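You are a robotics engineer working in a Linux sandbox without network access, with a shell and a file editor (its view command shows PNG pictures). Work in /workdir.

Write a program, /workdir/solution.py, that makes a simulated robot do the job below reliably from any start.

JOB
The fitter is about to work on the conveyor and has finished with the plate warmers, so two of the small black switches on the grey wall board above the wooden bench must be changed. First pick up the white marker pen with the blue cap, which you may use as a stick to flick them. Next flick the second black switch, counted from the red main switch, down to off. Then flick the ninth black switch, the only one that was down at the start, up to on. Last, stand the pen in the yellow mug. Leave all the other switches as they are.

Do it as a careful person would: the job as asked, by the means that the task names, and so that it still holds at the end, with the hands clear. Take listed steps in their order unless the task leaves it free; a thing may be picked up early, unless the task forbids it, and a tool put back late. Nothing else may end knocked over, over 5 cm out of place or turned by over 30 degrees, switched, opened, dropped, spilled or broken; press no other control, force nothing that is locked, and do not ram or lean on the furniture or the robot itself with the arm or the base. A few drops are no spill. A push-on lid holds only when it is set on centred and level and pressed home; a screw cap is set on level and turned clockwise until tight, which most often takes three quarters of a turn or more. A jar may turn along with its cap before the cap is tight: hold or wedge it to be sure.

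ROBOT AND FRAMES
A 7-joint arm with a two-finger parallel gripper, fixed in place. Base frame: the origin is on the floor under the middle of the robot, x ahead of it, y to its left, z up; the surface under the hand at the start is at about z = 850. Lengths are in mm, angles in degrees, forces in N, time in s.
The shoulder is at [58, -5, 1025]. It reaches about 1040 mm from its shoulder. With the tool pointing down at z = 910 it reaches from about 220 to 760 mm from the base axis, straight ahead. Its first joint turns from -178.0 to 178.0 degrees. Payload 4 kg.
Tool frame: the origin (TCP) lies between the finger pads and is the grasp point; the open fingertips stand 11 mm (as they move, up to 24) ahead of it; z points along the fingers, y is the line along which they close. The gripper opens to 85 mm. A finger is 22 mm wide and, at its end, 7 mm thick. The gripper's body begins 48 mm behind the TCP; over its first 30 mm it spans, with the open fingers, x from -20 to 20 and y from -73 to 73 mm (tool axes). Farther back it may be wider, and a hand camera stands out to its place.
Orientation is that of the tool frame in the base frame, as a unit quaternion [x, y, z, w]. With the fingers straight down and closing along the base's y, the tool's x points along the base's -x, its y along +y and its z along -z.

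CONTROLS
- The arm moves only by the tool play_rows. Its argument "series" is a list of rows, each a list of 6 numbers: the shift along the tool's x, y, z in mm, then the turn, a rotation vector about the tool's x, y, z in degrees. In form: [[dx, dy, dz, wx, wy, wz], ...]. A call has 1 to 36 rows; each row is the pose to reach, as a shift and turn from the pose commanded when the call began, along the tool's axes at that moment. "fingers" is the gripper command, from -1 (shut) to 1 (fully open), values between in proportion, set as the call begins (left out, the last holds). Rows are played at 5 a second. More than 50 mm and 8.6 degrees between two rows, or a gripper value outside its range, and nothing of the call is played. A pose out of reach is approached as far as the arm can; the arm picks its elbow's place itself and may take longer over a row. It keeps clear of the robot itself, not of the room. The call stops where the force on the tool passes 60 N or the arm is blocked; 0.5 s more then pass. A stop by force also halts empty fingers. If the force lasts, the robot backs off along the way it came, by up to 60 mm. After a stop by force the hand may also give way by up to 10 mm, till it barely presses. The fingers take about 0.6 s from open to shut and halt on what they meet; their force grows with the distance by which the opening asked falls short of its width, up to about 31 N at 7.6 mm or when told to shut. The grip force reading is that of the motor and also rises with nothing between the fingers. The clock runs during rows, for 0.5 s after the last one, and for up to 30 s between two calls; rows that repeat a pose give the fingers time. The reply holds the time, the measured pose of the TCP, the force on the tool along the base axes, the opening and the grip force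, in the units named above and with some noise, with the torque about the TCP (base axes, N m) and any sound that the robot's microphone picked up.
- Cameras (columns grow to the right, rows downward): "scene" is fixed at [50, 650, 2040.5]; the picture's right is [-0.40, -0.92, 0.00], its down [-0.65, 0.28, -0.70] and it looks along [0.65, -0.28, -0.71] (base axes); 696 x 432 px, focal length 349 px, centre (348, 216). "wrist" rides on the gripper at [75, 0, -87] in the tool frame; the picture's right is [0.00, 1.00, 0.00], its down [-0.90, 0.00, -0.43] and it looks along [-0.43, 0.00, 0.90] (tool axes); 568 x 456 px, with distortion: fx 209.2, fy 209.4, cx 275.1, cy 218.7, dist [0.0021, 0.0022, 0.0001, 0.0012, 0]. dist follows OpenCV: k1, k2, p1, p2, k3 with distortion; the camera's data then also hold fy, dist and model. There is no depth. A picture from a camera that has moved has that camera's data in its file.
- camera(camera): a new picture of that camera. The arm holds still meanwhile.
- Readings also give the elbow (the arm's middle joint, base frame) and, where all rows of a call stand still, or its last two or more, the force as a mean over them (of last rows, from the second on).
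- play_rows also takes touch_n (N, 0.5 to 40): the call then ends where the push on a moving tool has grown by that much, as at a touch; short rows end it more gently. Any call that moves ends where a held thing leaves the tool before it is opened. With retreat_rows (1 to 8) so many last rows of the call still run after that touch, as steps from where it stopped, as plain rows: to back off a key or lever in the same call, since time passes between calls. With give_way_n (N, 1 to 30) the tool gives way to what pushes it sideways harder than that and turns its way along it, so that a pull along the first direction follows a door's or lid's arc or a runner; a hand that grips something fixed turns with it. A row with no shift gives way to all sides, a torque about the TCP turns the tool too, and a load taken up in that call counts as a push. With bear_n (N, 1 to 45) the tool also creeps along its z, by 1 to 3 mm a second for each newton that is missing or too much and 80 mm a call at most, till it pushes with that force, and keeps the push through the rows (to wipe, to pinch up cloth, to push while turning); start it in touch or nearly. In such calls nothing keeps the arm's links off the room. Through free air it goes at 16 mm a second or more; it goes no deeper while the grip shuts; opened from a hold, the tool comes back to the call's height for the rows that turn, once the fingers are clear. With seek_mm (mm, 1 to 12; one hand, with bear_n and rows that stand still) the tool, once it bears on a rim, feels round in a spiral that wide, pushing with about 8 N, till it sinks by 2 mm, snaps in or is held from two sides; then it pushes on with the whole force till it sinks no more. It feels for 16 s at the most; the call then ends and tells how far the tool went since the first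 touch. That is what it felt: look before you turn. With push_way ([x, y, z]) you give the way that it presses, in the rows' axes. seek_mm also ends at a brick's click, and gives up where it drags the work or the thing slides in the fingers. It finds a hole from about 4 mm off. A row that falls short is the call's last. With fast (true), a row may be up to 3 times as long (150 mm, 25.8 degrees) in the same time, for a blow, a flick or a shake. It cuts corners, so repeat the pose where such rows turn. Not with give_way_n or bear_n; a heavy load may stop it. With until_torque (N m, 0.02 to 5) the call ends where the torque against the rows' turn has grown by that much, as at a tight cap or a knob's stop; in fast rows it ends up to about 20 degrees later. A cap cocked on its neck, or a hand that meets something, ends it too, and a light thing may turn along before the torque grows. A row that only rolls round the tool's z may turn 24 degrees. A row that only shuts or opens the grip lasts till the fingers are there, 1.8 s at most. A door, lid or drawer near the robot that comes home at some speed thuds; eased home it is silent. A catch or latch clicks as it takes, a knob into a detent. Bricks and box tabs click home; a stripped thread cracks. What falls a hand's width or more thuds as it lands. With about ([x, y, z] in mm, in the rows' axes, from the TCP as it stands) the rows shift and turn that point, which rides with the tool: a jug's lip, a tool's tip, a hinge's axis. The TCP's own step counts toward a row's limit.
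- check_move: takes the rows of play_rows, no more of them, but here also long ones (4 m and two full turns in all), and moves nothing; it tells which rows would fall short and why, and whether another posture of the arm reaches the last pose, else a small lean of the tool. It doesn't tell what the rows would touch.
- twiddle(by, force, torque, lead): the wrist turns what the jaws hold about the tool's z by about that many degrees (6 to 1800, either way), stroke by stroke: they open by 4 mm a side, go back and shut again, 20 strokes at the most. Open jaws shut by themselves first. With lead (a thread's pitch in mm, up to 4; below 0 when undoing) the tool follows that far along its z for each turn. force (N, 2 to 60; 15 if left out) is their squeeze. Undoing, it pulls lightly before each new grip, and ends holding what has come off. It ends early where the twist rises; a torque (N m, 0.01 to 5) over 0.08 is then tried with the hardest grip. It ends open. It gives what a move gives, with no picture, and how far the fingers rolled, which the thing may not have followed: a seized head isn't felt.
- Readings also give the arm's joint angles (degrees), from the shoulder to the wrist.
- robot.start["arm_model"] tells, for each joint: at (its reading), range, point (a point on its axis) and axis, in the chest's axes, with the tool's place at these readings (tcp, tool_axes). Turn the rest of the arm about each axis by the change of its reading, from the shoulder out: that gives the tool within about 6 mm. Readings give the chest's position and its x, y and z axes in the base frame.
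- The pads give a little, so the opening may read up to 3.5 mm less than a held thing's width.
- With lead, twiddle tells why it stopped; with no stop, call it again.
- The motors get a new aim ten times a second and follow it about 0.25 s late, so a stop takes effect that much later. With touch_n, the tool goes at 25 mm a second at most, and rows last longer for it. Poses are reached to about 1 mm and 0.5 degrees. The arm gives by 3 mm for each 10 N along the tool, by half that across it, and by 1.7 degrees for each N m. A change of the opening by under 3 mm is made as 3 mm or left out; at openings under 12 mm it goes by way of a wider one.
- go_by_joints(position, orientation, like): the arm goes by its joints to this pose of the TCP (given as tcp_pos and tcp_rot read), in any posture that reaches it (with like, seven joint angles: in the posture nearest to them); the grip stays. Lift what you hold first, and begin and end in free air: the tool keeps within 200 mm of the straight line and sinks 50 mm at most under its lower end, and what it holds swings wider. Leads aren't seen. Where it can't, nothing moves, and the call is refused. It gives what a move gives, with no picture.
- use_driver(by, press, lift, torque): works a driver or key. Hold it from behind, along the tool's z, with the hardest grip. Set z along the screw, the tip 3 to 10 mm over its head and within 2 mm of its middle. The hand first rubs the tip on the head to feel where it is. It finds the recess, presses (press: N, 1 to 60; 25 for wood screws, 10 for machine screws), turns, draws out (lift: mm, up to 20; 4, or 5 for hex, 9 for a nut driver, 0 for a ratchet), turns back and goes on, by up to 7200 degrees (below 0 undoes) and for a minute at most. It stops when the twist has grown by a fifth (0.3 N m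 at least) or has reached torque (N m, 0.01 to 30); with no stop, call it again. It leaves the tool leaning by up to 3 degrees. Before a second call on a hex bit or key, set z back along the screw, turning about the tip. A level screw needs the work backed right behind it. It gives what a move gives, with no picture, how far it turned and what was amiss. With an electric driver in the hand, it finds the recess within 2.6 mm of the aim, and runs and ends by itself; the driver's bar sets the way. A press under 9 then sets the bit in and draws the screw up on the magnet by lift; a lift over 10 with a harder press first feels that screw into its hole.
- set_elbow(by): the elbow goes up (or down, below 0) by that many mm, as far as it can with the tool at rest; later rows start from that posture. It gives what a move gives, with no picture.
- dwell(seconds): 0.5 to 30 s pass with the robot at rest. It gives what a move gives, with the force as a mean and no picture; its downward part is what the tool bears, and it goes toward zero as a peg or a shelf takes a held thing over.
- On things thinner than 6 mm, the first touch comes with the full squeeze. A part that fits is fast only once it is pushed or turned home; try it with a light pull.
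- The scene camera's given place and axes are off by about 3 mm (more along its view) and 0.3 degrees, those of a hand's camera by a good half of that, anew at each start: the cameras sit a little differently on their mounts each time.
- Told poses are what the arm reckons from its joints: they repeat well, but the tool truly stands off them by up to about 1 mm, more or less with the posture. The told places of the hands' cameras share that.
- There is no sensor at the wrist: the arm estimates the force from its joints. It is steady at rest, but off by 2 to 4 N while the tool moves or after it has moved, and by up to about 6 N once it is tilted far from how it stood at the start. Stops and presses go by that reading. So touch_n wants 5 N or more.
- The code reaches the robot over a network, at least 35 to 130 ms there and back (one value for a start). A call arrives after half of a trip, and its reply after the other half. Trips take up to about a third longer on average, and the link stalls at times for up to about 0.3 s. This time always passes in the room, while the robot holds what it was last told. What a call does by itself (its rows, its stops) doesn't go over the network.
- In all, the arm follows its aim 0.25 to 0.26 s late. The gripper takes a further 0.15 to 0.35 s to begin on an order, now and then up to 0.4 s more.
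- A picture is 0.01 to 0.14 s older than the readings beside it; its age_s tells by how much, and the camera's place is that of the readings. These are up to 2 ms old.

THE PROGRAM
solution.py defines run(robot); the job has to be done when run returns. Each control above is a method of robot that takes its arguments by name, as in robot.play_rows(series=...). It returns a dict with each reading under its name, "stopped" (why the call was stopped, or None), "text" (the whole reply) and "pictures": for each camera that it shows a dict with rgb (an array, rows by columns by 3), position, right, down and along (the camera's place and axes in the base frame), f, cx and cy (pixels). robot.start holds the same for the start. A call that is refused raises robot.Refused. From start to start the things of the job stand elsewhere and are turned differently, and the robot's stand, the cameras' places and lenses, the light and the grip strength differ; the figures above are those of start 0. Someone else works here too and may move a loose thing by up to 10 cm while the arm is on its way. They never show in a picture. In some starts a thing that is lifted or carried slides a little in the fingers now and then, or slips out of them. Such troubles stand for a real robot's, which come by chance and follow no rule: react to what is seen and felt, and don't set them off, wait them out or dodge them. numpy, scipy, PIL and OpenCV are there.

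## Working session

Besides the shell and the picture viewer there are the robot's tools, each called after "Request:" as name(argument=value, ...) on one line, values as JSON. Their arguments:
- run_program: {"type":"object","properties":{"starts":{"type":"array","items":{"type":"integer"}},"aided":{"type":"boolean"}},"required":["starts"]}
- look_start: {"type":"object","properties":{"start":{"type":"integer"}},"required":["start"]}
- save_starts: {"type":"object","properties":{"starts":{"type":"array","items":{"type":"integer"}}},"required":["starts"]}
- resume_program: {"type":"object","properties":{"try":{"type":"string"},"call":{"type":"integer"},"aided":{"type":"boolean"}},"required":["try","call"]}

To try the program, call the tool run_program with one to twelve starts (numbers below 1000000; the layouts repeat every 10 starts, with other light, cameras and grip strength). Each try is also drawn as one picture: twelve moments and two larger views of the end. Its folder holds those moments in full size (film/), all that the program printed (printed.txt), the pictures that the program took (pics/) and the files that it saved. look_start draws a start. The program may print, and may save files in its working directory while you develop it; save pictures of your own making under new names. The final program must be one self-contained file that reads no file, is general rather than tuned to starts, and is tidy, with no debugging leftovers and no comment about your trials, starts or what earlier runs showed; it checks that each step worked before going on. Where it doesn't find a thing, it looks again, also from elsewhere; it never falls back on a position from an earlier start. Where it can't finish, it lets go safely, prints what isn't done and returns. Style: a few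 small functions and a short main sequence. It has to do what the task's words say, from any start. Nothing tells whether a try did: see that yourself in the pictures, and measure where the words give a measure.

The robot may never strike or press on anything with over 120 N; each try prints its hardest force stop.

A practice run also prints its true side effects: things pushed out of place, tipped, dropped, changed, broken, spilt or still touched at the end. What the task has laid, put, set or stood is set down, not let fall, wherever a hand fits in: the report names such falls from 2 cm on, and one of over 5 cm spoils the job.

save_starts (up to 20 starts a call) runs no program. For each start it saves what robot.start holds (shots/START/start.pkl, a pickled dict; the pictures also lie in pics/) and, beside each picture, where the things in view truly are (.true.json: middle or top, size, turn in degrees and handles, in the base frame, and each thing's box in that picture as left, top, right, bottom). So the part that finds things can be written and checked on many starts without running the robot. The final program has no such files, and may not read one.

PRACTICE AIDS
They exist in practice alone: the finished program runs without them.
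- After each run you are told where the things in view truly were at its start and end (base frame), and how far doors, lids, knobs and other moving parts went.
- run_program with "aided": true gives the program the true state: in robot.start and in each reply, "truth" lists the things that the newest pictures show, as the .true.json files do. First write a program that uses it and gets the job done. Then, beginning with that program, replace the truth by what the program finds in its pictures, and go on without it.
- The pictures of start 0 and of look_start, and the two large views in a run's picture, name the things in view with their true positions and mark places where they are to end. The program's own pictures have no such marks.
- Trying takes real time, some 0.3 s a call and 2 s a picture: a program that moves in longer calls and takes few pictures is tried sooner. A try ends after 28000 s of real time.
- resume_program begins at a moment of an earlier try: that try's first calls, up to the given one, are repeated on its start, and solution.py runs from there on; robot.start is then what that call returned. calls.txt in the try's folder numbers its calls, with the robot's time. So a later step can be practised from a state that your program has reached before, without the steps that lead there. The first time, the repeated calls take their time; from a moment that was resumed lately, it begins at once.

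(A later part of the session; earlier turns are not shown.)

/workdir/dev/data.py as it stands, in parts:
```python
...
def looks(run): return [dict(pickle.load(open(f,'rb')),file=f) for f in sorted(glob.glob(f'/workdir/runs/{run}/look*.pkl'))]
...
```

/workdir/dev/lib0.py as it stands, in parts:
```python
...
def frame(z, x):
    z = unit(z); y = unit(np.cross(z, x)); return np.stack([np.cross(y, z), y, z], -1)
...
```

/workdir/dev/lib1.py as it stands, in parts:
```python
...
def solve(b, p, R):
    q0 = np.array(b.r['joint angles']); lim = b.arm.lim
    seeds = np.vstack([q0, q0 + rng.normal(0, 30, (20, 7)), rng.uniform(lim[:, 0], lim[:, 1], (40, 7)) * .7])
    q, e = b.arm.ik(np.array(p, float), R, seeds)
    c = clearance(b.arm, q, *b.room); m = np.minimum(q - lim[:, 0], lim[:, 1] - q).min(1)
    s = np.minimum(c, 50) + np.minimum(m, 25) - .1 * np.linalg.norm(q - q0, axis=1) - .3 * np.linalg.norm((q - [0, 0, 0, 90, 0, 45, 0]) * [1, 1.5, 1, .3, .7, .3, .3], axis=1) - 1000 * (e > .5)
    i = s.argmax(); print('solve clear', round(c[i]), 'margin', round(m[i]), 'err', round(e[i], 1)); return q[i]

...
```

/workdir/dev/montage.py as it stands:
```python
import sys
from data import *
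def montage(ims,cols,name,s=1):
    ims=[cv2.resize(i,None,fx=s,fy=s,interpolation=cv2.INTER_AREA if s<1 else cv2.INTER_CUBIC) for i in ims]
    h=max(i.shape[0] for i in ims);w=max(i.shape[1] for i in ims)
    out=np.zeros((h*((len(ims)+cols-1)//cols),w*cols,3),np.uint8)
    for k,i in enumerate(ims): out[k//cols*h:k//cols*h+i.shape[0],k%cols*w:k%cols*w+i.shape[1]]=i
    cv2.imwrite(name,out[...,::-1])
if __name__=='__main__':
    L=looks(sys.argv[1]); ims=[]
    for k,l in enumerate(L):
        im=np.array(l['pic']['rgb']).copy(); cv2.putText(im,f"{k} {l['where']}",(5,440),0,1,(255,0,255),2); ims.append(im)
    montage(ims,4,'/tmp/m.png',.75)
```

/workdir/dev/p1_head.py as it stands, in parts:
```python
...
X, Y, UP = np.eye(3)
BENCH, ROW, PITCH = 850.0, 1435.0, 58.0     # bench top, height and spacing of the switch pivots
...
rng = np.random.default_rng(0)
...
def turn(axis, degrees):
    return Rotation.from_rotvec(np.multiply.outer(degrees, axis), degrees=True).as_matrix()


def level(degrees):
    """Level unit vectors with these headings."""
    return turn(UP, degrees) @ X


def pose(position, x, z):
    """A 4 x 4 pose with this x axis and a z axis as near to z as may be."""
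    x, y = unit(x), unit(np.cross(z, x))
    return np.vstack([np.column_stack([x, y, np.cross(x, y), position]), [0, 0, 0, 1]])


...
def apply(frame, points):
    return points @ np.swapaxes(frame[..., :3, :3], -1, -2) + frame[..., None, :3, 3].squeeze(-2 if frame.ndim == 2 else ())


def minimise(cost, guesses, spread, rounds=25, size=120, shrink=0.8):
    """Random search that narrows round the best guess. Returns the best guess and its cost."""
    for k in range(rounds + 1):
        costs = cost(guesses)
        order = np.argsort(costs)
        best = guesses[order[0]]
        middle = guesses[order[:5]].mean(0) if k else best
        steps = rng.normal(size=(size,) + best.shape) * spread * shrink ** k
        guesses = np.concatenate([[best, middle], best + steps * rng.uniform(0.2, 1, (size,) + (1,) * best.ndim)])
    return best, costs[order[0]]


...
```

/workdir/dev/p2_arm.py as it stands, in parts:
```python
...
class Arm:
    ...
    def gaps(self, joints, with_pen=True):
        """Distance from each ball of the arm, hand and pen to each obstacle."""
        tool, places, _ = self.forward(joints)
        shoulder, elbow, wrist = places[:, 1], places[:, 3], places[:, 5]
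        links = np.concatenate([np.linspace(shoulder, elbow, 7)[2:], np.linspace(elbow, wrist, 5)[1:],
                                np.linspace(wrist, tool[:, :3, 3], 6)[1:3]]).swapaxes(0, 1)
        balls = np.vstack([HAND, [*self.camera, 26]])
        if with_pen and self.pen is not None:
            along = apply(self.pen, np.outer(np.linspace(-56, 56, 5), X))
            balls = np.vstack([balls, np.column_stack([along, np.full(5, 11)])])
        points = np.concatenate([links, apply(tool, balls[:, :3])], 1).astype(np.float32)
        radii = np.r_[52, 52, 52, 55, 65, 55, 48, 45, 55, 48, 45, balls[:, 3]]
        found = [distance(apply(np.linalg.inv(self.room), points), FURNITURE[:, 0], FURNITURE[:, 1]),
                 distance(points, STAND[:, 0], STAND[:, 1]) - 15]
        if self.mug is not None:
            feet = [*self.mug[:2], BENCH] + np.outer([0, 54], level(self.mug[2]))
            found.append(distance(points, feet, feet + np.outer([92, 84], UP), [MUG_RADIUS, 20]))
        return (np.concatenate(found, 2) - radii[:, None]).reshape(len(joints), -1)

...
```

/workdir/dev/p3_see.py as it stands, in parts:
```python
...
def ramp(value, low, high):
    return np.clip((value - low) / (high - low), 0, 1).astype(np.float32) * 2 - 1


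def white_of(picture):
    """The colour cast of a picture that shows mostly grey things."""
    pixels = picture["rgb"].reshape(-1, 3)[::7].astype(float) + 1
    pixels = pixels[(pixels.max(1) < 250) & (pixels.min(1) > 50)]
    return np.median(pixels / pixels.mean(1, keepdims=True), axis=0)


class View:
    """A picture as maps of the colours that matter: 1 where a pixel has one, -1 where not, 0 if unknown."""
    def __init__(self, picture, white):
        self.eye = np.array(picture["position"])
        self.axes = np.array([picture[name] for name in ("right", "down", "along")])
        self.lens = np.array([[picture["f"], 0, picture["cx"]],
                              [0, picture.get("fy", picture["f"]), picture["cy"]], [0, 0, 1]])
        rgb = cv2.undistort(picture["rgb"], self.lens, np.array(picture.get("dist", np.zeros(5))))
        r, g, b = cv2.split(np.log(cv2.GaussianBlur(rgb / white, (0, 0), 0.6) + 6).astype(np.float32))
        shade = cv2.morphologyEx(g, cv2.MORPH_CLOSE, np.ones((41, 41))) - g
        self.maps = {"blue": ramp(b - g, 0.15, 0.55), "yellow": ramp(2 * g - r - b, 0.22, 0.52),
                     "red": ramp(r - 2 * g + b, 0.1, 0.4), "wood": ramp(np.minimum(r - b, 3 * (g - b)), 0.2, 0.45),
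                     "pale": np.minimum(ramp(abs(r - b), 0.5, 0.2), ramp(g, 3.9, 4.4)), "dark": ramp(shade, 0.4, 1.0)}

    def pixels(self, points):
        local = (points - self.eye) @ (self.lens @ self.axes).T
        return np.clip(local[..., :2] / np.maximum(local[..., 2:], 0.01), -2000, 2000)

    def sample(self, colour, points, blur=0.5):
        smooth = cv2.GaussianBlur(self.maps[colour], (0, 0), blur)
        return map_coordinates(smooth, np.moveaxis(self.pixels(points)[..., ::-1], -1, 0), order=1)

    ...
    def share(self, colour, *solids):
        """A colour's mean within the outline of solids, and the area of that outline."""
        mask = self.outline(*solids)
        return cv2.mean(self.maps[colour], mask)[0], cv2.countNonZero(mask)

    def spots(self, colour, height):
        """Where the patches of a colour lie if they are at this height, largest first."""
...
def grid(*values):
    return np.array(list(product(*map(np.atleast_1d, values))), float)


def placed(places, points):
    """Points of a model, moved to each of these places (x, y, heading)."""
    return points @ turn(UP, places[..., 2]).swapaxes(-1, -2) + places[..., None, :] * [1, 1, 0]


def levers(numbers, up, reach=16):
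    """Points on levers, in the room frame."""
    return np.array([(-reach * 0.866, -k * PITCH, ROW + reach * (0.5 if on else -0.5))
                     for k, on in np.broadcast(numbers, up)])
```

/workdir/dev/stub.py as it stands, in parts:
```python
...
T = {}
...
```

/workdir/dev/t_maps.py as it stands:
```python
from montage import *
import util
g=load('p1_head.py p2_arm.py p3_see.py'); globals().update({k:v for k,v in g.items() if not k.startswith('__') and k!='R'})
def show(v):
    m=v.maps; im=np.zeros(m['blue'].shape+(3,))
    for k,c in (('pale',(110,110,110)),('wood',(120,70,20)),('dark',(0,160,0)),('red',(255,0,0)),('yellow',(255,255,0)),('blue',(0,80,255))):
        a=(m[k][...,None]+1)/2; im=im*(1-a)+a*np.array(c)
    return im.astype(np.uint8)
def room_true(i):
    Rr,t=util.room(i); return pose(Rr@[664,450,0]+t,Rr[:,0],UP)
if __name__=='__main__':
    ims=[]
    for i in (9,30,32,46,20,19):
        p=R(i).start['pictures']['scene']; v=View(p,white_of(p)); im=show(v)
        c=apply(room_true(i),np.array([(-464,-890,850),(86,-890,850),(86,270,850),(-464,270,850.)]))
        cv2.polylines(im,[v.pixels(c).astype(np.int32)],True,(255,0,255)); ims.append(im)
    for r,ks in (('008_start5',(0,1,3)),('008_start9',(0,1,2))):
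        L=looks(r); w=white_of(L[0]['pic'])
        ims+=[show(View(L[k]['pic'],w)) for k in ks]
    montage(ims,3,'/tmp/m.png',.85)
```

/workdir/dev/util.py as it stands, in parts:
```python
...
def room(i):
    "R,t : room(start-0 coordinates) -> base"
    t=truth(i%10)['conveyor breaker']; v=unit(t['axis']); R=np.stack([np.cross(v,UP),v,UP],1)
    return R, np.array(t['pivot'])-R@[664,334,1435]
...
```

View /tmp/m.png

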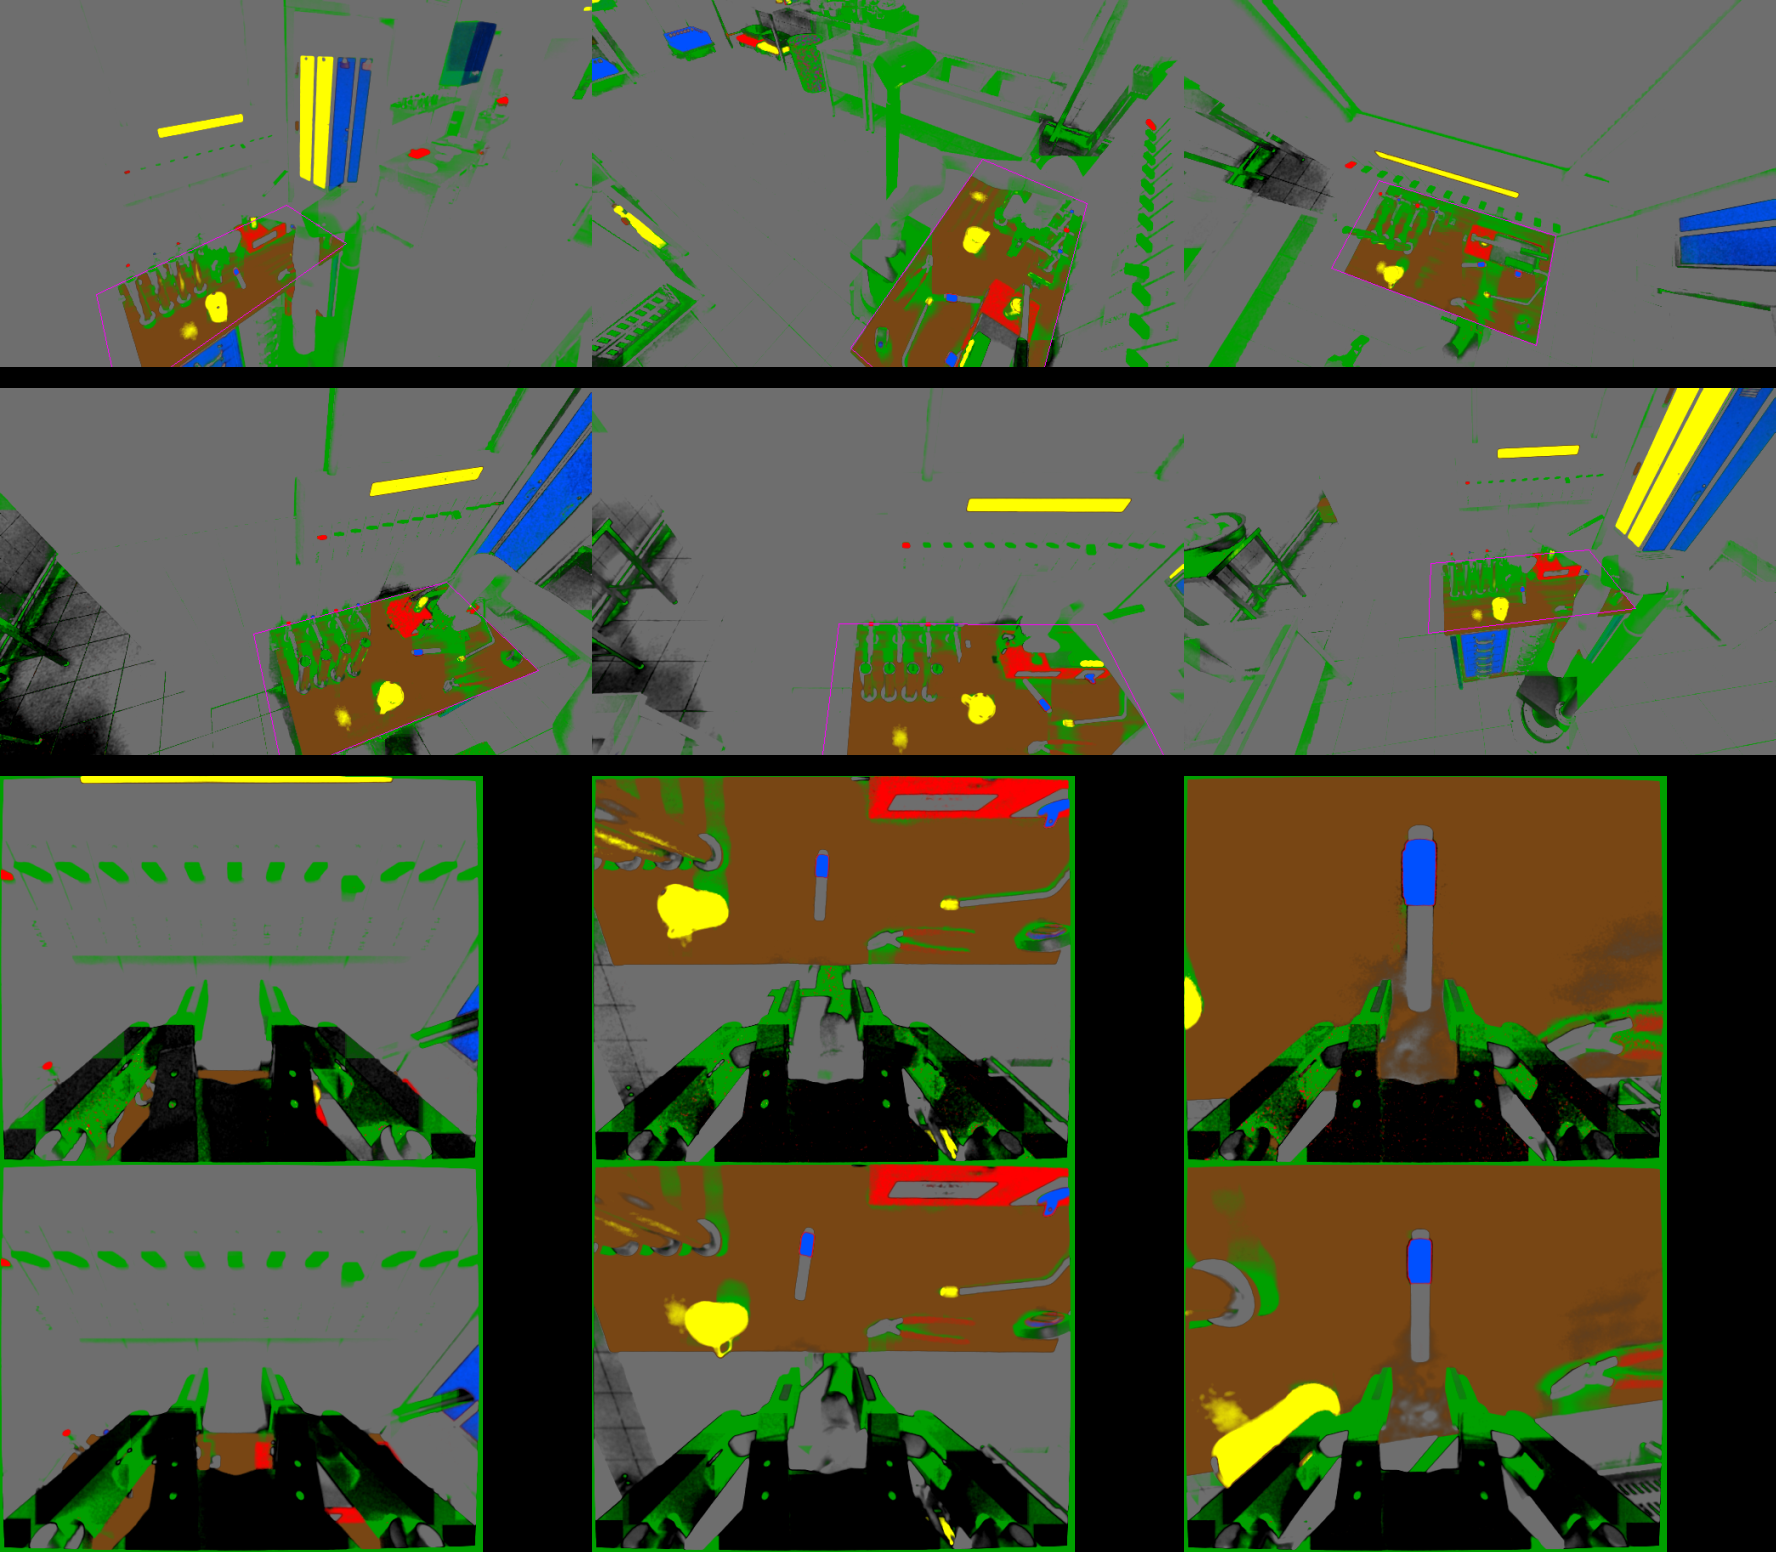

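```bash
cd /workdir/dev; python3 - <<'E'
s=open('p3_see.py').read()
s=s.replace('''    pixels = pixels[(pixels.max(1) < 250) & (pixels.min(1) > 50)]
''','''    pixels = pixels[(pixels.max(1) < 250) & (pixels.min(1) > 35) & (pixels[:, 0] < 1.55 * pixels[:, 2])]
''')
s=s.replace('''        rgb = cv2.undistort(picture["rgb"], self.lens, np.array(picture.get("dist", np.zeros(5))))
''','''        straighten = cv2.initUndistortRectifyMap(self.lens, np.array(picture.get("dist", np.zeros(5))), None,
                                                 self.lens, picture["rgb"].shape[1::-1], cv2.CV_32F)
        rgb = cv2.remap(picture["rgb"], *straighten, cv2.INTER_LINEAR, borderMode=cv2.BORDER_REPLICATE)
''')
s=s.replace('''"yellow": ramp(2 * g - r - b, 0.22, 0.52),''','''"yellow": ramp(g - b - abs(r - g), 0.22, 0.52),''')
s+='''

def line(start, end, count):
    return np.linspace(start, end, count)


# What the room looks like: colour, weight (below 0 where the colour is absent) and points.
BENCH_LOOK = [
    ("wood", 2, np.vstack([grid([-440, -350], line(-860, 180, 12), BENCH), grid([-260, -170, -80, 10], [-350, 190], BENCH)])),
    ("wood", -1, np.vstack([grid(-540, line(-860, 180, 10), BENCH), grid(line(-440, 60, 6), [-930, 250], BENCH)])),
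    ("red", 1, np.vstack([grid([-140, -30], [-425, -500], 950), grid(-164, [-430, -600, -650], 875)])),
    ("yellow", 1, grid(6, line(-535, -165, 10), 1565)),
    ("yellow", -1, np.vstack([grid(6, line(-535, -165, 4), [1520, 1610]), grid(6, [-570, -130], [1555, 1575])]))]
BOARD_LOOK = [
    ("red", 0.5, levers([0], True)),
    ("dark", 1, levers(range(1, 13), np.arange(1, 13) != 9)),
    ("dark", -1, np.vstack([levers(np.arange(12) + 0.5, True), grid(0, -PITCH * np.arange(13), ROW + 50)]))]
BOARD_MIDDLE = np.array([0, -6 * PITCH, 0])


def likeness(views, look, places, blur):
    """How well the pictures agree with a look whose board's middle is at each place (x, y, heading)."""
    return sum(weight * view.sample(colour, placed(places, points - BOARD_MIDDLE), blur).mean(-1)
               for view in views for colour, weight, points in look)


def room_at(place):
    return pose(placed(place, -BOARD_MIDDLE[None])[0], level(place[2]), UP)


def find_room(views):
    """The room frame, roughly, from the bench, the pump and the board."""
    guesses = grid(line(-300, 300, 13), line(-300, 300, 13), range(0, 360, 5))
    guesses[:, :2] += views[0].spots("wood", BENCH)[0, :2] + 250 * level(guesses[:, 2])[:, :2]
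    place, _ = minimise(lambda p: -likeness(views, BENCH_LOOK, p, 5), guesses, np.array([60, 60, 6]), 10)
    place, cost = minimise(lambda p: -likeness(views, BENCH_LOOK + BOARD_LOOK, p, 1.5), place[None], np.array([40, 40, 4]), 15)
    return room_at(place), -cost
'''
open('p3_see.py','w').write(s)
E
cat > t_room.py <<'E'
from t_maps import *
import time
np.set_printoptions(precision=2)
for i in range(60):
    t=time.time(); p=R(i).start['pictures']['scene']; v=View(p,white_of(p)); room,sc=find_room([v]); T=room_true(i)
    e=np.linalg.solve(T,room); mid=apply(e,BOARD_MIDDLE.astype(float))-BOARD_MIDDLE
    place=np.r_[apply(room,BOARD_MIDDLE.astype(float))[:2],np.degrees(np.arctan2(room[1,0],room[0,0]))][None]
    parts=np.array([likeness([v],[l],place,1.5)[0] for l in BENCH_LOOK+BOARD_LOOK])
    print(i,mid[:2].round(),np.degrees(np.arctan2(e[1,0],e[0,0])).round(1),round(sc,2),parts,round(time.time()-t,1))
E
python3 t_room.py
```

```text
0 [3. 6.] 0.8 6.09 [1.19 0.68 0.22 1.   1.   0.44 0.65 0.9 ] 0.3
1 [ 7. -1.] 1.5 6.45 [1.51 0.67 0.22 1.   0.9  0.49 0.8  0.84] 0.3
2 [-1.  5.] -0.4 7.17 [1.7  0.95 0.24 1.   1.   0.5  0.91 0.87] 0.3
3 [  1. -13.] 0.5 6.39 [1.68 0.89 0.03 1.   1.   0.44 0.55 0.8 ] 0.3
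4 [ 0. -5.] 0.8 7.0 [1.58 1.   0.11 0.99 0.98 0.47 0.93 0.95] 0.3
5 [ 9. -5.] 0.3 6.23 [1.72 0.66 0.03 1.   1.   0.37 0.57 0.89] 0.3
6 [ 0. -4.] 0.2 6.39 [ 1.86  0.79 -0.13  1.    1.    0.45  0.6   0.81] 0.3
7 [ 3. -4.] 0.2 6.6 [ 1.39  1.   -0.04  1.    1.    0.42  0.86  0.97] 0.3
8 [1. 1.] 0.6 6.19 [ 1.48  0.85 -0.02  1.    1.    0.41  0.56  0.91] 0.3
9 [-4. -3.] 0.8 4.52 [ 0.82  0.81  0.25  0.99  1.   -0.07 -0.25  0.99] 0.3
10 [-1.  2.] 0.1 6.34 [1.49 0.82 0.09 1.   1.   0.43 0.62 0.89] 0.3
11 [-0. -3.] 0.4 6.54 [1.62 0.64 0.28 0.99 0.92 0.49 0.74 0.87] 0.3
12 [3. 1.] 0.9 6.86 [1.85 0.73 0.31 1.   0.83 0.49 0.83 0.82] 0.3
13 [-7.  8.] 1.0 5.17 [ 1.53  0.66 -0.01  0.9   0.67  0.24  0.4   0.79] 0.3
14 [ 0. -3.] 0.1 6.57 [1.29 0.77 0.38 1.   1.   0.43 0.8  0.89] 0.3
15 [  7. -15.] 0.0 6.4 [1.8  0.66 0.16 1.   1.   0.43 0.57 0.78] 0.3
16 [-4.  6.] 0.3 5.72 [ 1.64  0.95 -0.54  0.99  0.58  0.46  0.79  0.86] 0.3
17 [  1. -11.] -0.3 5.63 [ 1.24  0.55 -0.32  1.    1.    0.5   0.84  0.83] 0.3
18 [ 8. -3.] 0.1 5.99 [ 1.67  0.73 -0.08  1.    0.83  0.41  0.51  0.93] 0.3
19 [-9.  8.] 1.8 5.38 [ 0.78  0.98  0.46  1.    1.   -0.01  0.2   0.97] 0.3
20 [ 6. -4.] 0.1 5.5 [ 0.96  0.45 -0.18  1.    1.    0.41  0.88  0.98] 0.3
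21 [-1. -1.] 0.4 6.88 [1.66 0.91 0.27 0.99 0.75 0.49 0.91 0.89] 0.3
22 [ 7. -3.] 0.7 7.43 [1.84 1.   0.22 1.   1.   0.49 1.   0.88] 0.3
23 [ 5. -9.] -0.0 6.81 [1.86 0.95 0.01 1.   1.   0.41 0.67 0.92] 0.3
24 [-7. -2.] 0.8 6.08 [1.22 0.91 0.28 0.99 1.   0.45 0.37 0.87] 0.3
25 [ 1. -2.] 0.4 5.88 [ 1.63  0.5  -0.02  0.99  1.    0.34  0.53  0.91] 0.3
26 [1. 9.] 0.5 5.24 [ 1.54  0.81 -0.2   0.8   0.67  0.34  0.51  0.78] 0.3
27 [ 2. -1.] 0.3 6.6 [1.64 1.   0.08 1.   1.   0.44 0.52 0.92] 0.3
28 [-0. -5.] 0.1 5.65 [1.61 0.69 0.06 0.98 1.   0.29 0.16 0.86] 0.3
29 [ 5. -7.] 1.4 6.31 [1.12 0.54 0.49 1.   1.   0.39 0.95 0.83] 0.3
30 [-1. -5.] 1.2 4.09 [ 1.28  0.73 -0.06  0.    0.08  0.42  0.99  0.66] 0.3
31 [ 0. -7.] 0.7 6.63 [1.43 0.77 0.44 1.   0.83 0.48 0.73 0.95] 0.3
32 [1. 2.] 0.4 6.86 [1.68 0.92 0.12 0.82 0.98 0.45 0.89 1.  ] 0.3
33 [-3. -1.] 0.6 5.49 [1.49 0.69 0.08 0.97 1.   0.3  0.2  0.75] 0.3
34 [ 6. -4.] -0.2 5.91 [1.22 0.73 0.24 1.   1.   0.   0.86 0.86] 0.3
35 [  5. -12.] -0.2 5.65 [ 1.48  0.57 -0.02  1.    0.99  0.43  0.37  0.83] 0.3
36 [-8. -0.] 0.7 5.51 [ 1.52  1.   -0.46  0.8   0.67  0.43  0.69  0.87] 0.3
37 [-11.   2.] 0.7 6.09 [1.25 0.64 0.15 1.   1.   0.48 0.63 0.95] 0.3
38 [-0.  9.] 0.8 6.11 [1.56 0.86 0.05 1.   1.   0.36 0.47 0.81] 0.3
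39 [-4.  7.] 0.8 6.05 [0.94 0.99 0.45 0.99 1.   0.38 0.33 0.98] 0.3
40 [8. 1.] 0.7 5.67 [ 1.23  0.68 -0.28  1.    0.75  0.5   0.87  0.93] 0.3
41 [  7. -10.] 0.8 6.73 [1.73 1.   0.22 0.9  0.67 0.45 0.88 0.87] 0.3
42 [-4. -1.] 0.5 6.69 [1.53 0.73 0.14 0.94 0.99 0.48 0.9  0.99] 0.3
43 [14. -6.] -0.1 5.54 [1.77 0.79 0.   0.6  0.5  0.39 0.58 0.9 ] 0.3
44 [-9.  8.] 0.4 5.23 [0.99 0.64 0.26 1.   0.75 0.   0.76 0.83] 0.3
45 [-0. 10.] 0.9 5.61 [1.42 0.72 0.1  0.99 1.   0.34 0.2  0.84] 0.3
46 [ 9. -6.] 0.3 6.67 [1.91 0.82 0.16 0.98 0.99 0.41 0.66 0.74] 0.3
47 [-1.  3.] -0.5 5.51 [ 1.12  0.68 -0.08  0.9   0.75  0.5   0.77  0.88] 0.3
48 [2. 3.] -0.2 5.86 [1.24 0.64 0.11 0.97 1.   0.47 0.74 0.68] 0.3
49 [-4.  1.] 0.6 4.04 [ 0.39  0.64 -0.48  1.    1.    0.15  0.35  0.99] 0.3
50 [-6.  4.] 0.5 5.94 [ 1.33  0.91 -0.19  1.    1.    0.35  0.58  0.97] 0.3
51 [ 8. -5.] 0.8 6.81 [1.65 1.   0.37 1.   1.   0.41 0.46 0.93] 0.3
52 [ 2. -4.] 0.9 6.91 [1.61 0.63 0.25 1.   1.   0.49 1.   0.92] 0.3
53 [ 9. -7.] 0.0 5.98 [ 1.71  0.8  -0.02  1.    1.    0.27  0.28  0.94] 0.3
54 [-5. -1.] 0.0 6.42 [1.21 0.77 0.42 1.   1.   0.45 0.66 0.9 ] 0.3
55 [ 2. -4.] 0.2 6.61 [ 1.8   0.98 -0.15  1.    0.83  0.46  0.73  0.96] 0.3
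56 [1. 5.] 0.1 6.26 [ 1.66  1.   -0.55  1.    1.    0.44  0.8   0.91] 0.3
57 [ 6. -8.] 0.6 6.31 [1.46 0.68 0.01 1.   1.   0.48 0.76 0.92] 0.3
58 [-7.  8.] 0.0 5.31 [ 1.19  0.56 -0.2   1.    1.    0.41  0.42  0.93] 0.3
59 [20. -1.] 0.6 4.08 [ 0.64  0.68 -0.45  0.9   0.75  0.28  0.48  0.79] 0.3
```

```bash
cd /workdir/dev; cat > t_room2.py <<'E'
from t_maps import *
np.set_printoptions(precision=1,linewidth=200)
V=[];wrong=[]
for i in range(60):
    p=R(i).start['pictures']['scene']; v=View(p,white_of(p)); T=room_true(i); V.append((v,T))
    h=np.degrees(np.arctan2(T[1,0],T[0,0])); m=apply(T,BOARD_MIDDLE.astype(float))[:2]
    guesses = grid(line(-300, 300, 13), line(-300, 300, 13), range(0, 360, 5)); guesses[:, :2] += v.spots("wood", BENCH)[0, :2] + 250 * level(guesses[:, 2])[:, :2]
    def c(p): return -likeness([v],BENCH_LOOK+BOARD_LOOK,p,1.5)+10*((abs((p[:,2]-h+180)%360-180)<8)&(np.linalg.norm(p[:,:2]-m,axis=1)<80))
    wrong.append(-minimise(c,guesses,np.array([40,40,4]),12)[1])
print(np.sort(wrong))
xs=np.arange(-155,0,20.);ys=np.arange(-415,-600,-15.)
print(ys); print(np.mean([v.sample('red',apply(T,grid(xs,ys,950)),1.5) for v,T in V],0).reshape(len(xs),-1))
zs=np.arange(860,950,15.);ys=np.arange(-420,-800,-25.)
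print(ys); print(np.mean([v.sample('red',apply(T,grid(-164,ys,zs)),1.5) for v,T in V],0).reshape(len(ys),-1).T)
E
python3 t_room2.py
```

```text
[2.2 2.3 2.3 2.4 2.6 2.6 2.7 2.7 2.7 2.8 2.8 2.9 2.9 3.  3.  3.  3.  3.1 3.1 3.1 3.1 3.1 3.1 3.1 3.1 3.1 3.1 3.1 3.2 3.2 3.2 3.2 3.2 3.3 3.3 3.3 3.3 3.4 3.4 3.4 3.4 3.4 3.5 3.5 3.5 3.6 3.6 3.6 3.6
 3.6 3.7 3.7 3.7 3.8 3.8 3.9 3.9 4.  4.  4.1]
[-415. -430. -445. -460. -475. -490. -505. -520. -535. -550. -565. -580. -595.]
[[ 0.6  0.6  0.6  0.6  0.6  0.6  0.5  0.4  0.3 -0.3 -0.7 -0.7 -0.7]
 [ 0.5  0.7  0.7  0.7  0.7  0.5  0.4  0.4  0.3 -0.3 -0.9 -1.  -1. ]
 [ 0.4  0.6  0.6  0.6  0.6  0.4  0.3  0.3  0.3 -0.3 -0.9 -1.  -1. ]
 [ 0.4  0.4  0.3  0.4  0.2 -0.3 -0.6 -0.4 -0.  -0.4 -0.9 -1.  -1. ]
 [ 0.3  0.2  0.  -0.2 -0.2 -0.7 -0.9 -1.  -0.8 -0.7 -0.9 -1.  -1. ]
 [ 0.3  0.2  0.1 -0.1 -0.2 -0.5 -0.8 -0.9 -0.8 -0.9 -1.  -1.  -1. ]
 [ 0.3  0.4  0.3  0.  -0.2 -0.4 -0.6 -0.8 -0.8 -0.9 -1.  -1.  -1. ]
 [ 0.1  0.3  0.3  0.2 -0.  -0.3 -0.6 -0.7 -0.8 -0.9 -0.9 -1.  -0.9]]
[-420. -445. -470. -495. -520. -545. -570. -595. -620. -645. -670. -695. -720. -745. -770. -795.]
[[-0.3 -0.3 -0.4 -0.4 -0.5 -0.6 -0.6 -0.7 -0.6 -0.6 -0.7 -0.9 -0.8 -0.4 -0.6 -0.7]
 [ 0.1 -0.1 -0.3 -0.3 -0.5 -0.5 -0.6 -0.6 -0.4 -0.4 -0.6 -0.9 -0.6 -0.3 -0.6 -0.6]
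 [ 0.4 -0.3 -0.5 -0.6 -0.6 -0.7 -0.8 -0.7 -0.3 -0.4 -0.5 -0.8 -0.5 -0.5 -0.6 -0.6]
 [ 0.4 -0.5 -0.7 -0.7 -0.7 -0.8 -0.8 -0.7 -0.3 -0.3 -0.5 -0.8 -0.5 -0.8 -0.6 -0.6]
 [ 0.4 -0.4 -0.6 -0.5 -0.5 -0.6 -0.8 -0.5 -0.2 -0.3 -0.5 -0.8 -0.7 -0.8 -0.5 -0.6]
 [ 0.4 -0.1 -0.1 -0.1 -0.2 -0.4 -0.6 -0.3 -0.3 -0.3 -0.5 -0.7 -0.7 -0.8 -0.5 -0.7]]
```

```bash
cd /workdir/dev; python3 - <<'E'
s=open('p3_see.py').read()
s=s[:s.index('def line(start')]
s+='''# What the room looks like: a colour, its weight, points that have it and points beside them that don't.
BENCH_LOOK = [
    ("wood", 3, np.vstack([grid([-440, -350], range(-860, 200, 95), BENCH), grid([-260, -170, -80, 10], [-350, 190], BENCH)]),
     np.vstack([grid(-540, range(-860, 200, 115), BENCH), grid(range(-440, 70, 100), [-930, 250], BENCH)])),
    ("red", 1, grid([-150, -115], [-425, -465, -505], 950), grid([-230, -100], -300, BENCH)),
    ("yellow", 2, grid(6, range(-535, -160, 41), 1565),
     np.vstack([grid(6, range(-535, -160, 123), [1520, 1610]), grid(6, [-570, -130], [1555, 1575])]))]
BOARD_LOOK = [
    ("red", 1, levers([0], True), levers([-1, 1], True)),
    ("dark", 2, levers(range(1, 13), np.arange(1, 13) != 9),
     np.vstack([levers(np.arange(12) + 0.5, True), grid(0, -PITCH * np.arange(13), ROW + 50)]))]
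BOARD_MIDDLE = -5 * PITCH * Y


def likeness(views, look, places, blur):
    """How well pictures agree with a look, for each place (x, y, heading) of the board's middle."""
    return sum(sign * weight / 2 * view.sample(colour, placed(places, points - BOARD_MIDDLE), blur).mean(-1)
               for view in views for colour, weight, *both in look for sign, points in zip((1, -1), both))


def room_at(place):
    return pose(placed(place, -BOARD_MIDDLE[None])[0], level(place[2]), UP)


def find_room(views):
    """The room frame, roughly, from the bench, the pump and the board."""
    guesses = grid(range(-300, 301, 50), range(-300, 301, 50), range(0, 360, 5))
    guesses[:, :2] += views[0].spots("wood", BENCH)[0, :2] + 250 * level(guesses[:, 2])[:, :2]
    place, _ = minimise(lambda p: -likeness(views, BENCH_LOOK, p, 5), guesses, np.array([60, 60, 6]), 10)
    place, cost = minimise(lambda p: -likeness(views, BENCH_LOOK + BOARD_LOOK, p, 1.5), place[None], np.array([40, 40, 4]), 15)
    return room_at(place), -cost


def find_board(view, room):
    """The room frame, exactly, from the row of switches seen from near."""
    guesses = [*apply(room, BOARD_MIDDLE)[:2], heading(room[:3, 0])] + grid(range(-70, 71, 7), range(-70, 71, 7), range(-6, 7, 2))
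    place, cost = minimise(lambda p: -likeness([view], BOARD_LOOK, p, 5), guesses, np.array([6, 6, 1.5]))
    return room_at(place), -cost
'''
open('p3_see.py','w').write(s)
s=open('p1_head.py').read()
s=s.replace('''def pose(position''','''def heading(direction):
    return np.degrees(np.arctan2(direction[1], direction[0]))


def pose(position''')
s=s.replace('''    return points @ np.swapaxes(frame[..., :3, :3], -1, -2) + frame[..., None, :3, 3].squeeze(-2 if frame.ndim == 2 else ())''','''    return points @ frame[:3, :3].T + frame[:3, 3]''')
open('p1_head.py','w').write(s)
s=open('p2_arm.py').read()
s=s.replace('''        points = np.concatenate([links, apply(tool, balls[:, :3])], 1).astype(np.float32)
''','''        hand = balls[:, :3] @ tool[:, :3, :3].swapaxes(1, 2) + tool[:, None, :3, 3]
        points = np.concatenate([links, hand], 1).astype(np.float32)
''')
open('p2_arm.py','w').write(s)
E
cat > t_room.py <<'E'
from t_maps import *
import time
np.set_printoptions(precision=2,linewidth=200)
E=[];wrong=[]
for i in range(60):
    p=R(i).start['pictures']['scene']; v=View(p,white_of(p)); room,sc=find_room([v]); T=room_true(i)
    e=np.linalg.solve(T,room); mid=apply(e,BOARD_MIDDLE)-BOARD_MIDDLE
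    E.append([*mid[:2],heading(e[:3,0]),sc])
    h=heading(T[:3,0]); m=apply(T,BOARD_MIDDLE)[:2]
    guesses = grid(range(-300, 301, 50), range(-300, 301, 50), range(0, 360, 5)); guesses[:, :2] += v.spots("wood", BENCH)[0, :2] + 250 * level(guesses[:, 2])[:, :2]
    def c(p): return -likeness([v],BENCH_LOOK+BOARD_LOOK,p,1.5)+10*((abs((p[:,2]-h+180)%360-180)<8)&(np.linalg.norm(p[:,:2]-m,axis=1)<80))
    wrong.append(-minimise(c,guesses,np.array([40,40,4]),12)[1])
E=np.array(E); print(abs(E).max(0),np.sort(E[:,3])[:12],np.sort(wrong)[-12:],np.sort(E[:,3]-wrong)[:6])
for i in range(1,11):
    L=looks('007_start2' if i==2 else f'008_start{i}'); p=L[0]['pic']; v=View(p,white_of(p)); T=room_true(i); out=[]
    for k in range(3):
        g0=T@pose([*rng.normal(size=2)*20,0],level(rng.normal()*2),UP)
        room,sc=find_board(v,g0); e=np.linalg.solve(T,room); out.append(np.r_[(apply(e,BOARD_MIDDLE)-BOARD_MIDDLE)[:2],heading(e[:3,0]),sc])
    print(i,*out)
E
python3 t_room.py
```

```text
[19.32 15.12  1.76  8.35] [5.29 5.44 5.63 5.64 6.06 6.17 6.36 6.41 6.49 6.62 6.73 6.75] [4.84 4.85 4.9  4.93 4.93 4.97 5.   5.01 5.03 5.11 5.12 5.29] [0.92 1.11 1.21 1.57 1.7  1.77]
1 [-3.93 -1.29 -0.05  1.7 ] [-3.93 -1.29 -0.05  1.7 ] [-3.93 -1.29 -0.05  1.7 ]
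2 [-0.24  0.68  0.02  1.83] [-0.46  0.58  0.07  1.83] [-0.27  0.68  0.03  1.83]
3 [0.21 2.32 0.49 1.83] [0.21 2.32 0.49 1.83] [0.21 2.32 0.49 1.83]
4 [-0.77 -0.29  0.24  1.84] [-0.77 -0.29  0.24  1.84] [-0.78 -0.28  0.24  1.84]
5 [0.97 0.3  0.21 1.83] [ 5.81  1.47 -0.84  1.86] [ 5.8   1.38 -0.83  1.86]
6 [0.82 0.77 0.03 1.83] [0.81 0.74 0.03 1.83] [0.8  0.74 0.03 1.83]
7 [-0.15  0.91  0.15  1.82] [-0.15  0.92  0.15  1.82] [-0.14  0.92  0.15  1.82]
8 [-2.18 -1.04  0.61  1.8 ] [-2.16 -0.95  0.6   1.8 ] [-2.2  -0.98  0.61  1.8 ]
9 [ 1.33 -1.71 -0.11  1.69] [ 1.34 -1.71 -0.11  1.69] [ 1.33 -1.71 -0.11  1.69]
10 [-1.32  1.12 -0.06  1.82] [-1.23  1.2  -0.08  1.82] [-1.13  1.28 -0.1   1.82]
```

```bash
cd /workdir/dev; python3 - <<'E'
s=open('p3_see.py').read()
s=s[:s.index('def find_board')]
s=s.replace('''def levers(numbers, up, reach=16):
    """Points on levers, in the room frame."""
    return np.array([(-reach * 0.866, -k * PITCH, ROW + reach * (0.5 if on else -0.5))
                     for k, on in np.broadcast(numbers, up)])
''','''def levers(numbers, up):
    """The corners of these switches' levers, up or down, in the room frame."""
    return np.array([grid([-32, 0], [-10, 10], [-4.5, 4.5]) @ turn(Y, -30 if on else 30) + [0, -k * PITCH, ROW]
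                     for k, on in np.broadcast(numbers, up)])
''')
s=s.replace('''    ("red", 1, levers([0], True), levers([-1, 1], True)),
    ("dark", 2, levers(range(1, 13), np.arange(1, 13) != 9),
     np.vstack([levers(np.arange(12) + 0.5, True), grid(0, -PITCH * np.arange(13), ROW + 50)]))]''','''    ("red", 1, levers([0], True).mean(1), levers([-1, 1], True).mean(1)),
    ("dark", 2, levers(BLACK, BLACK != 9).mean(1),
     np.vstack([levers(BLACK - 0.5, True).mean(1), grid(0, -PITCH * BLACK, ROW + 50)]))]''')
s=s.replace('# What the room looks like','BLACK = np.arange(1, 13)\n# What the room looks like')
s+='''def find_board(view, room):
    """The room frame, exactly, from the row of switches seen from near."""
    guesses = [*apply(room, BOARD_MIDDLE)[:2], heading(room[:3, 0])] + grid(range(-70, 71, 7), range(-70, 71, 7), range(-6, 7, 2))
    place, cost = minimise(lambda p: -likeness([view], BOARD_LOOK, p, 4), guesses, np.array([6, 6, 1.5]), 8)
    row = levers(BLACK, BLACK != 9)
    place, _ = minimise(lambda ps: [-np.prod(view.share("dark", *apply(room_at(p[:3]), row + p[3] * UP))) for p in ps],
                        np.r_[place, 0][None], np.array([5, 3, 1, 3]), 14, 60)
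    print(place[3].round(1),end=' ')
    return room_at(place[:3]), -cost


def switch_is_up(view, room, number):
    up, down = (view.share("dark", corners)[0] for corners in apply(room, levers(number, [True, False])))
    return up, down
'''
open('p3_see.py','w').write(s)
s=open('p1_head.py').read()
s=s.replace('costs = cost(guesses)','costs = np.array(cost(guesses))')
open('p1_head.py','w').write(s)
E
cat > t_board.py <<'E'
from t_maps import *
import time
np.set_printoptions(precision=2,linewidth=200)
ims=[]
for i in range(1,11):
    L=looks('007_start2' if i==2 else f'008_start{i}'); p=L[0]['pic']; v=View(p,white_of(p)); T=room_true(i); out=[]; t=time.time()
    for k in range(3):
        g0=T@pose([*rng.normal(size=2)*20,0],level(rng.normal()*2),UP)
        room,sc=find_board(v,g0); e=np.linalg.solve(T,room); out.append(np.r_[(apply(e,BOARD_MIDDLE)-BOARD_MIDDLE)[:2],heading(e[:3,0]),sc])
    print(i,*out,round(time.time()-t)); print('     ',[tuple(np.round(switch_is_up(v,room,k),1).tolist()) for k in (1,2,5,9,10)])
    if i in(1,5,8,9):
        im=cv2.resize(p['rgb'][70:180],None,fx=3,fy=3); m=cv2.resize(((v.maps['dark'][70:180]+1)*127).astype(np.uint8),None,fx=3,fy=3); m=np.dstack([m]*3)
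        for c in apply(room,levers(BLACK,BLACK!=9)): cv2.polylines(m,[cv2.convexHull(((v.pixels(c)-[0,70])*3+1).astype(np.int32))],True,(255,0,0))
        ims+=[im,m]
montage(ims,1,'/tmp/m.png',.9)
E
python3 t_board.py
```

```text
-1.1 -1.0 -1.0 1 [-3.26 -1.77 -0.    1.92] [-3.32 -1.87 -0.02  1.92] [-3.38 -1.84 -0.03  1.92] 1
      [(0.7, -0.4), (0.7, -0.5), (0.5, -0.3), (-0.6, 0.8), (0.8, -0.4)]
-1.9 -1.8 -2.1 2 [ 1.8   0.43 -0.28  2.04] [ 1.01  0.54 -0.11  2.04] [ 1.3   0.33 -0.17  2.04] 1
      [(0.7, -0.4), (0.8, -0.4), (0.7, -0.2), (-0.7, 0.7), (0.7, -0.3)]
0.4 0.4 0.4 3 [0.56 2.4  0.18 2.03] [0.04 2.57 0.25 2.03] [0.57 2.46 0.16 2.03] 1
      [(0.8, -0.3), (0.9, -0.4), (0.8, -0.3), (-0.4, 0.9), (0.8, -0.5)]
-0.9 -0.7 -0.9 4 [ 0.39 -0.35 -0.02  2.05] [ 0.5  -0.21 -0.04  2.05] [ 0.4  -0.18 -0.05  2.05] 1
      [(0.8, -0.4), (0.7, -0.4), (0.7, -0.2), (-0.6, 0.9), (0.8, -0.3)]
-0.7 -0.7 -0.8 5 [ 2.06  0.39 -0.14  2.13] [ 1.93  0.47 -0.07  2.13] [ 1.8   0.5  -0.06  2.13] 1
      [(0.7, -0.4), (0.8, -0.4), (0.7, -0.3), (-0.5, 0.8), (0.8, -0.5)]
-0.7 -0.7 -0.7 6 [ 1.29  0.82 -0.24  2.04] [ 0.9   0.76 -0.12  2.04] [ 1.02  0.78 -0.07  2.04] 1
      [(0.8, -0.5), (0.8, -0.5), (0.7, -0.4), (-0.6, 0.8), (0.8, -0.4)]
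-2.0 -2.0 -2.0 7 [ 2.9   0.68 -0.08  2.03] [ 2.93  0.67 -0.07  2.03] [ 2.66  0.43 -0.01  2.03] 1
      [(0.6, -0.2), (0.7, -0.2), (0.7, -0.2), (-0.6, 0.7), (0.8, -0.3)]
-3.4 -3.6 -3.4 8 [ 0.53 -1.17  0.05  2.01] [ 0.54 -1.26  0.12  2.01] [ 0.63 -1.09  0.02  2.01] 1
      [(0.5, -0.3), (0.5, -0.3), (0.5, -0.1), (-0.8, 0.6), (0.6, -0.2)]
0.1 0.1 0.1 9 [ 0.82 -1.36 -0.33  1.92] [ 1.06 -1.45 -0.36  1.92] [ 1.02 -1.35 -0.38  1.92] 1
      [(0.7, -0.6), (0.7, -0.6), (0.5, -0.5), (-0.5, 0.8), (0.8, -0.5)]
-3.4 -3.7 -3.4 10 [ 2.29  0.77 -0.06  2.04] [2.03 0.57 0.02 2.04] [ 2.14  0.7  -0.02  2.04] 1
      [(0.7, -0.3), (0.7, -0.3), (0.6, -0.1), (-0.7, 0.6), (0.5, -0.1)]
```

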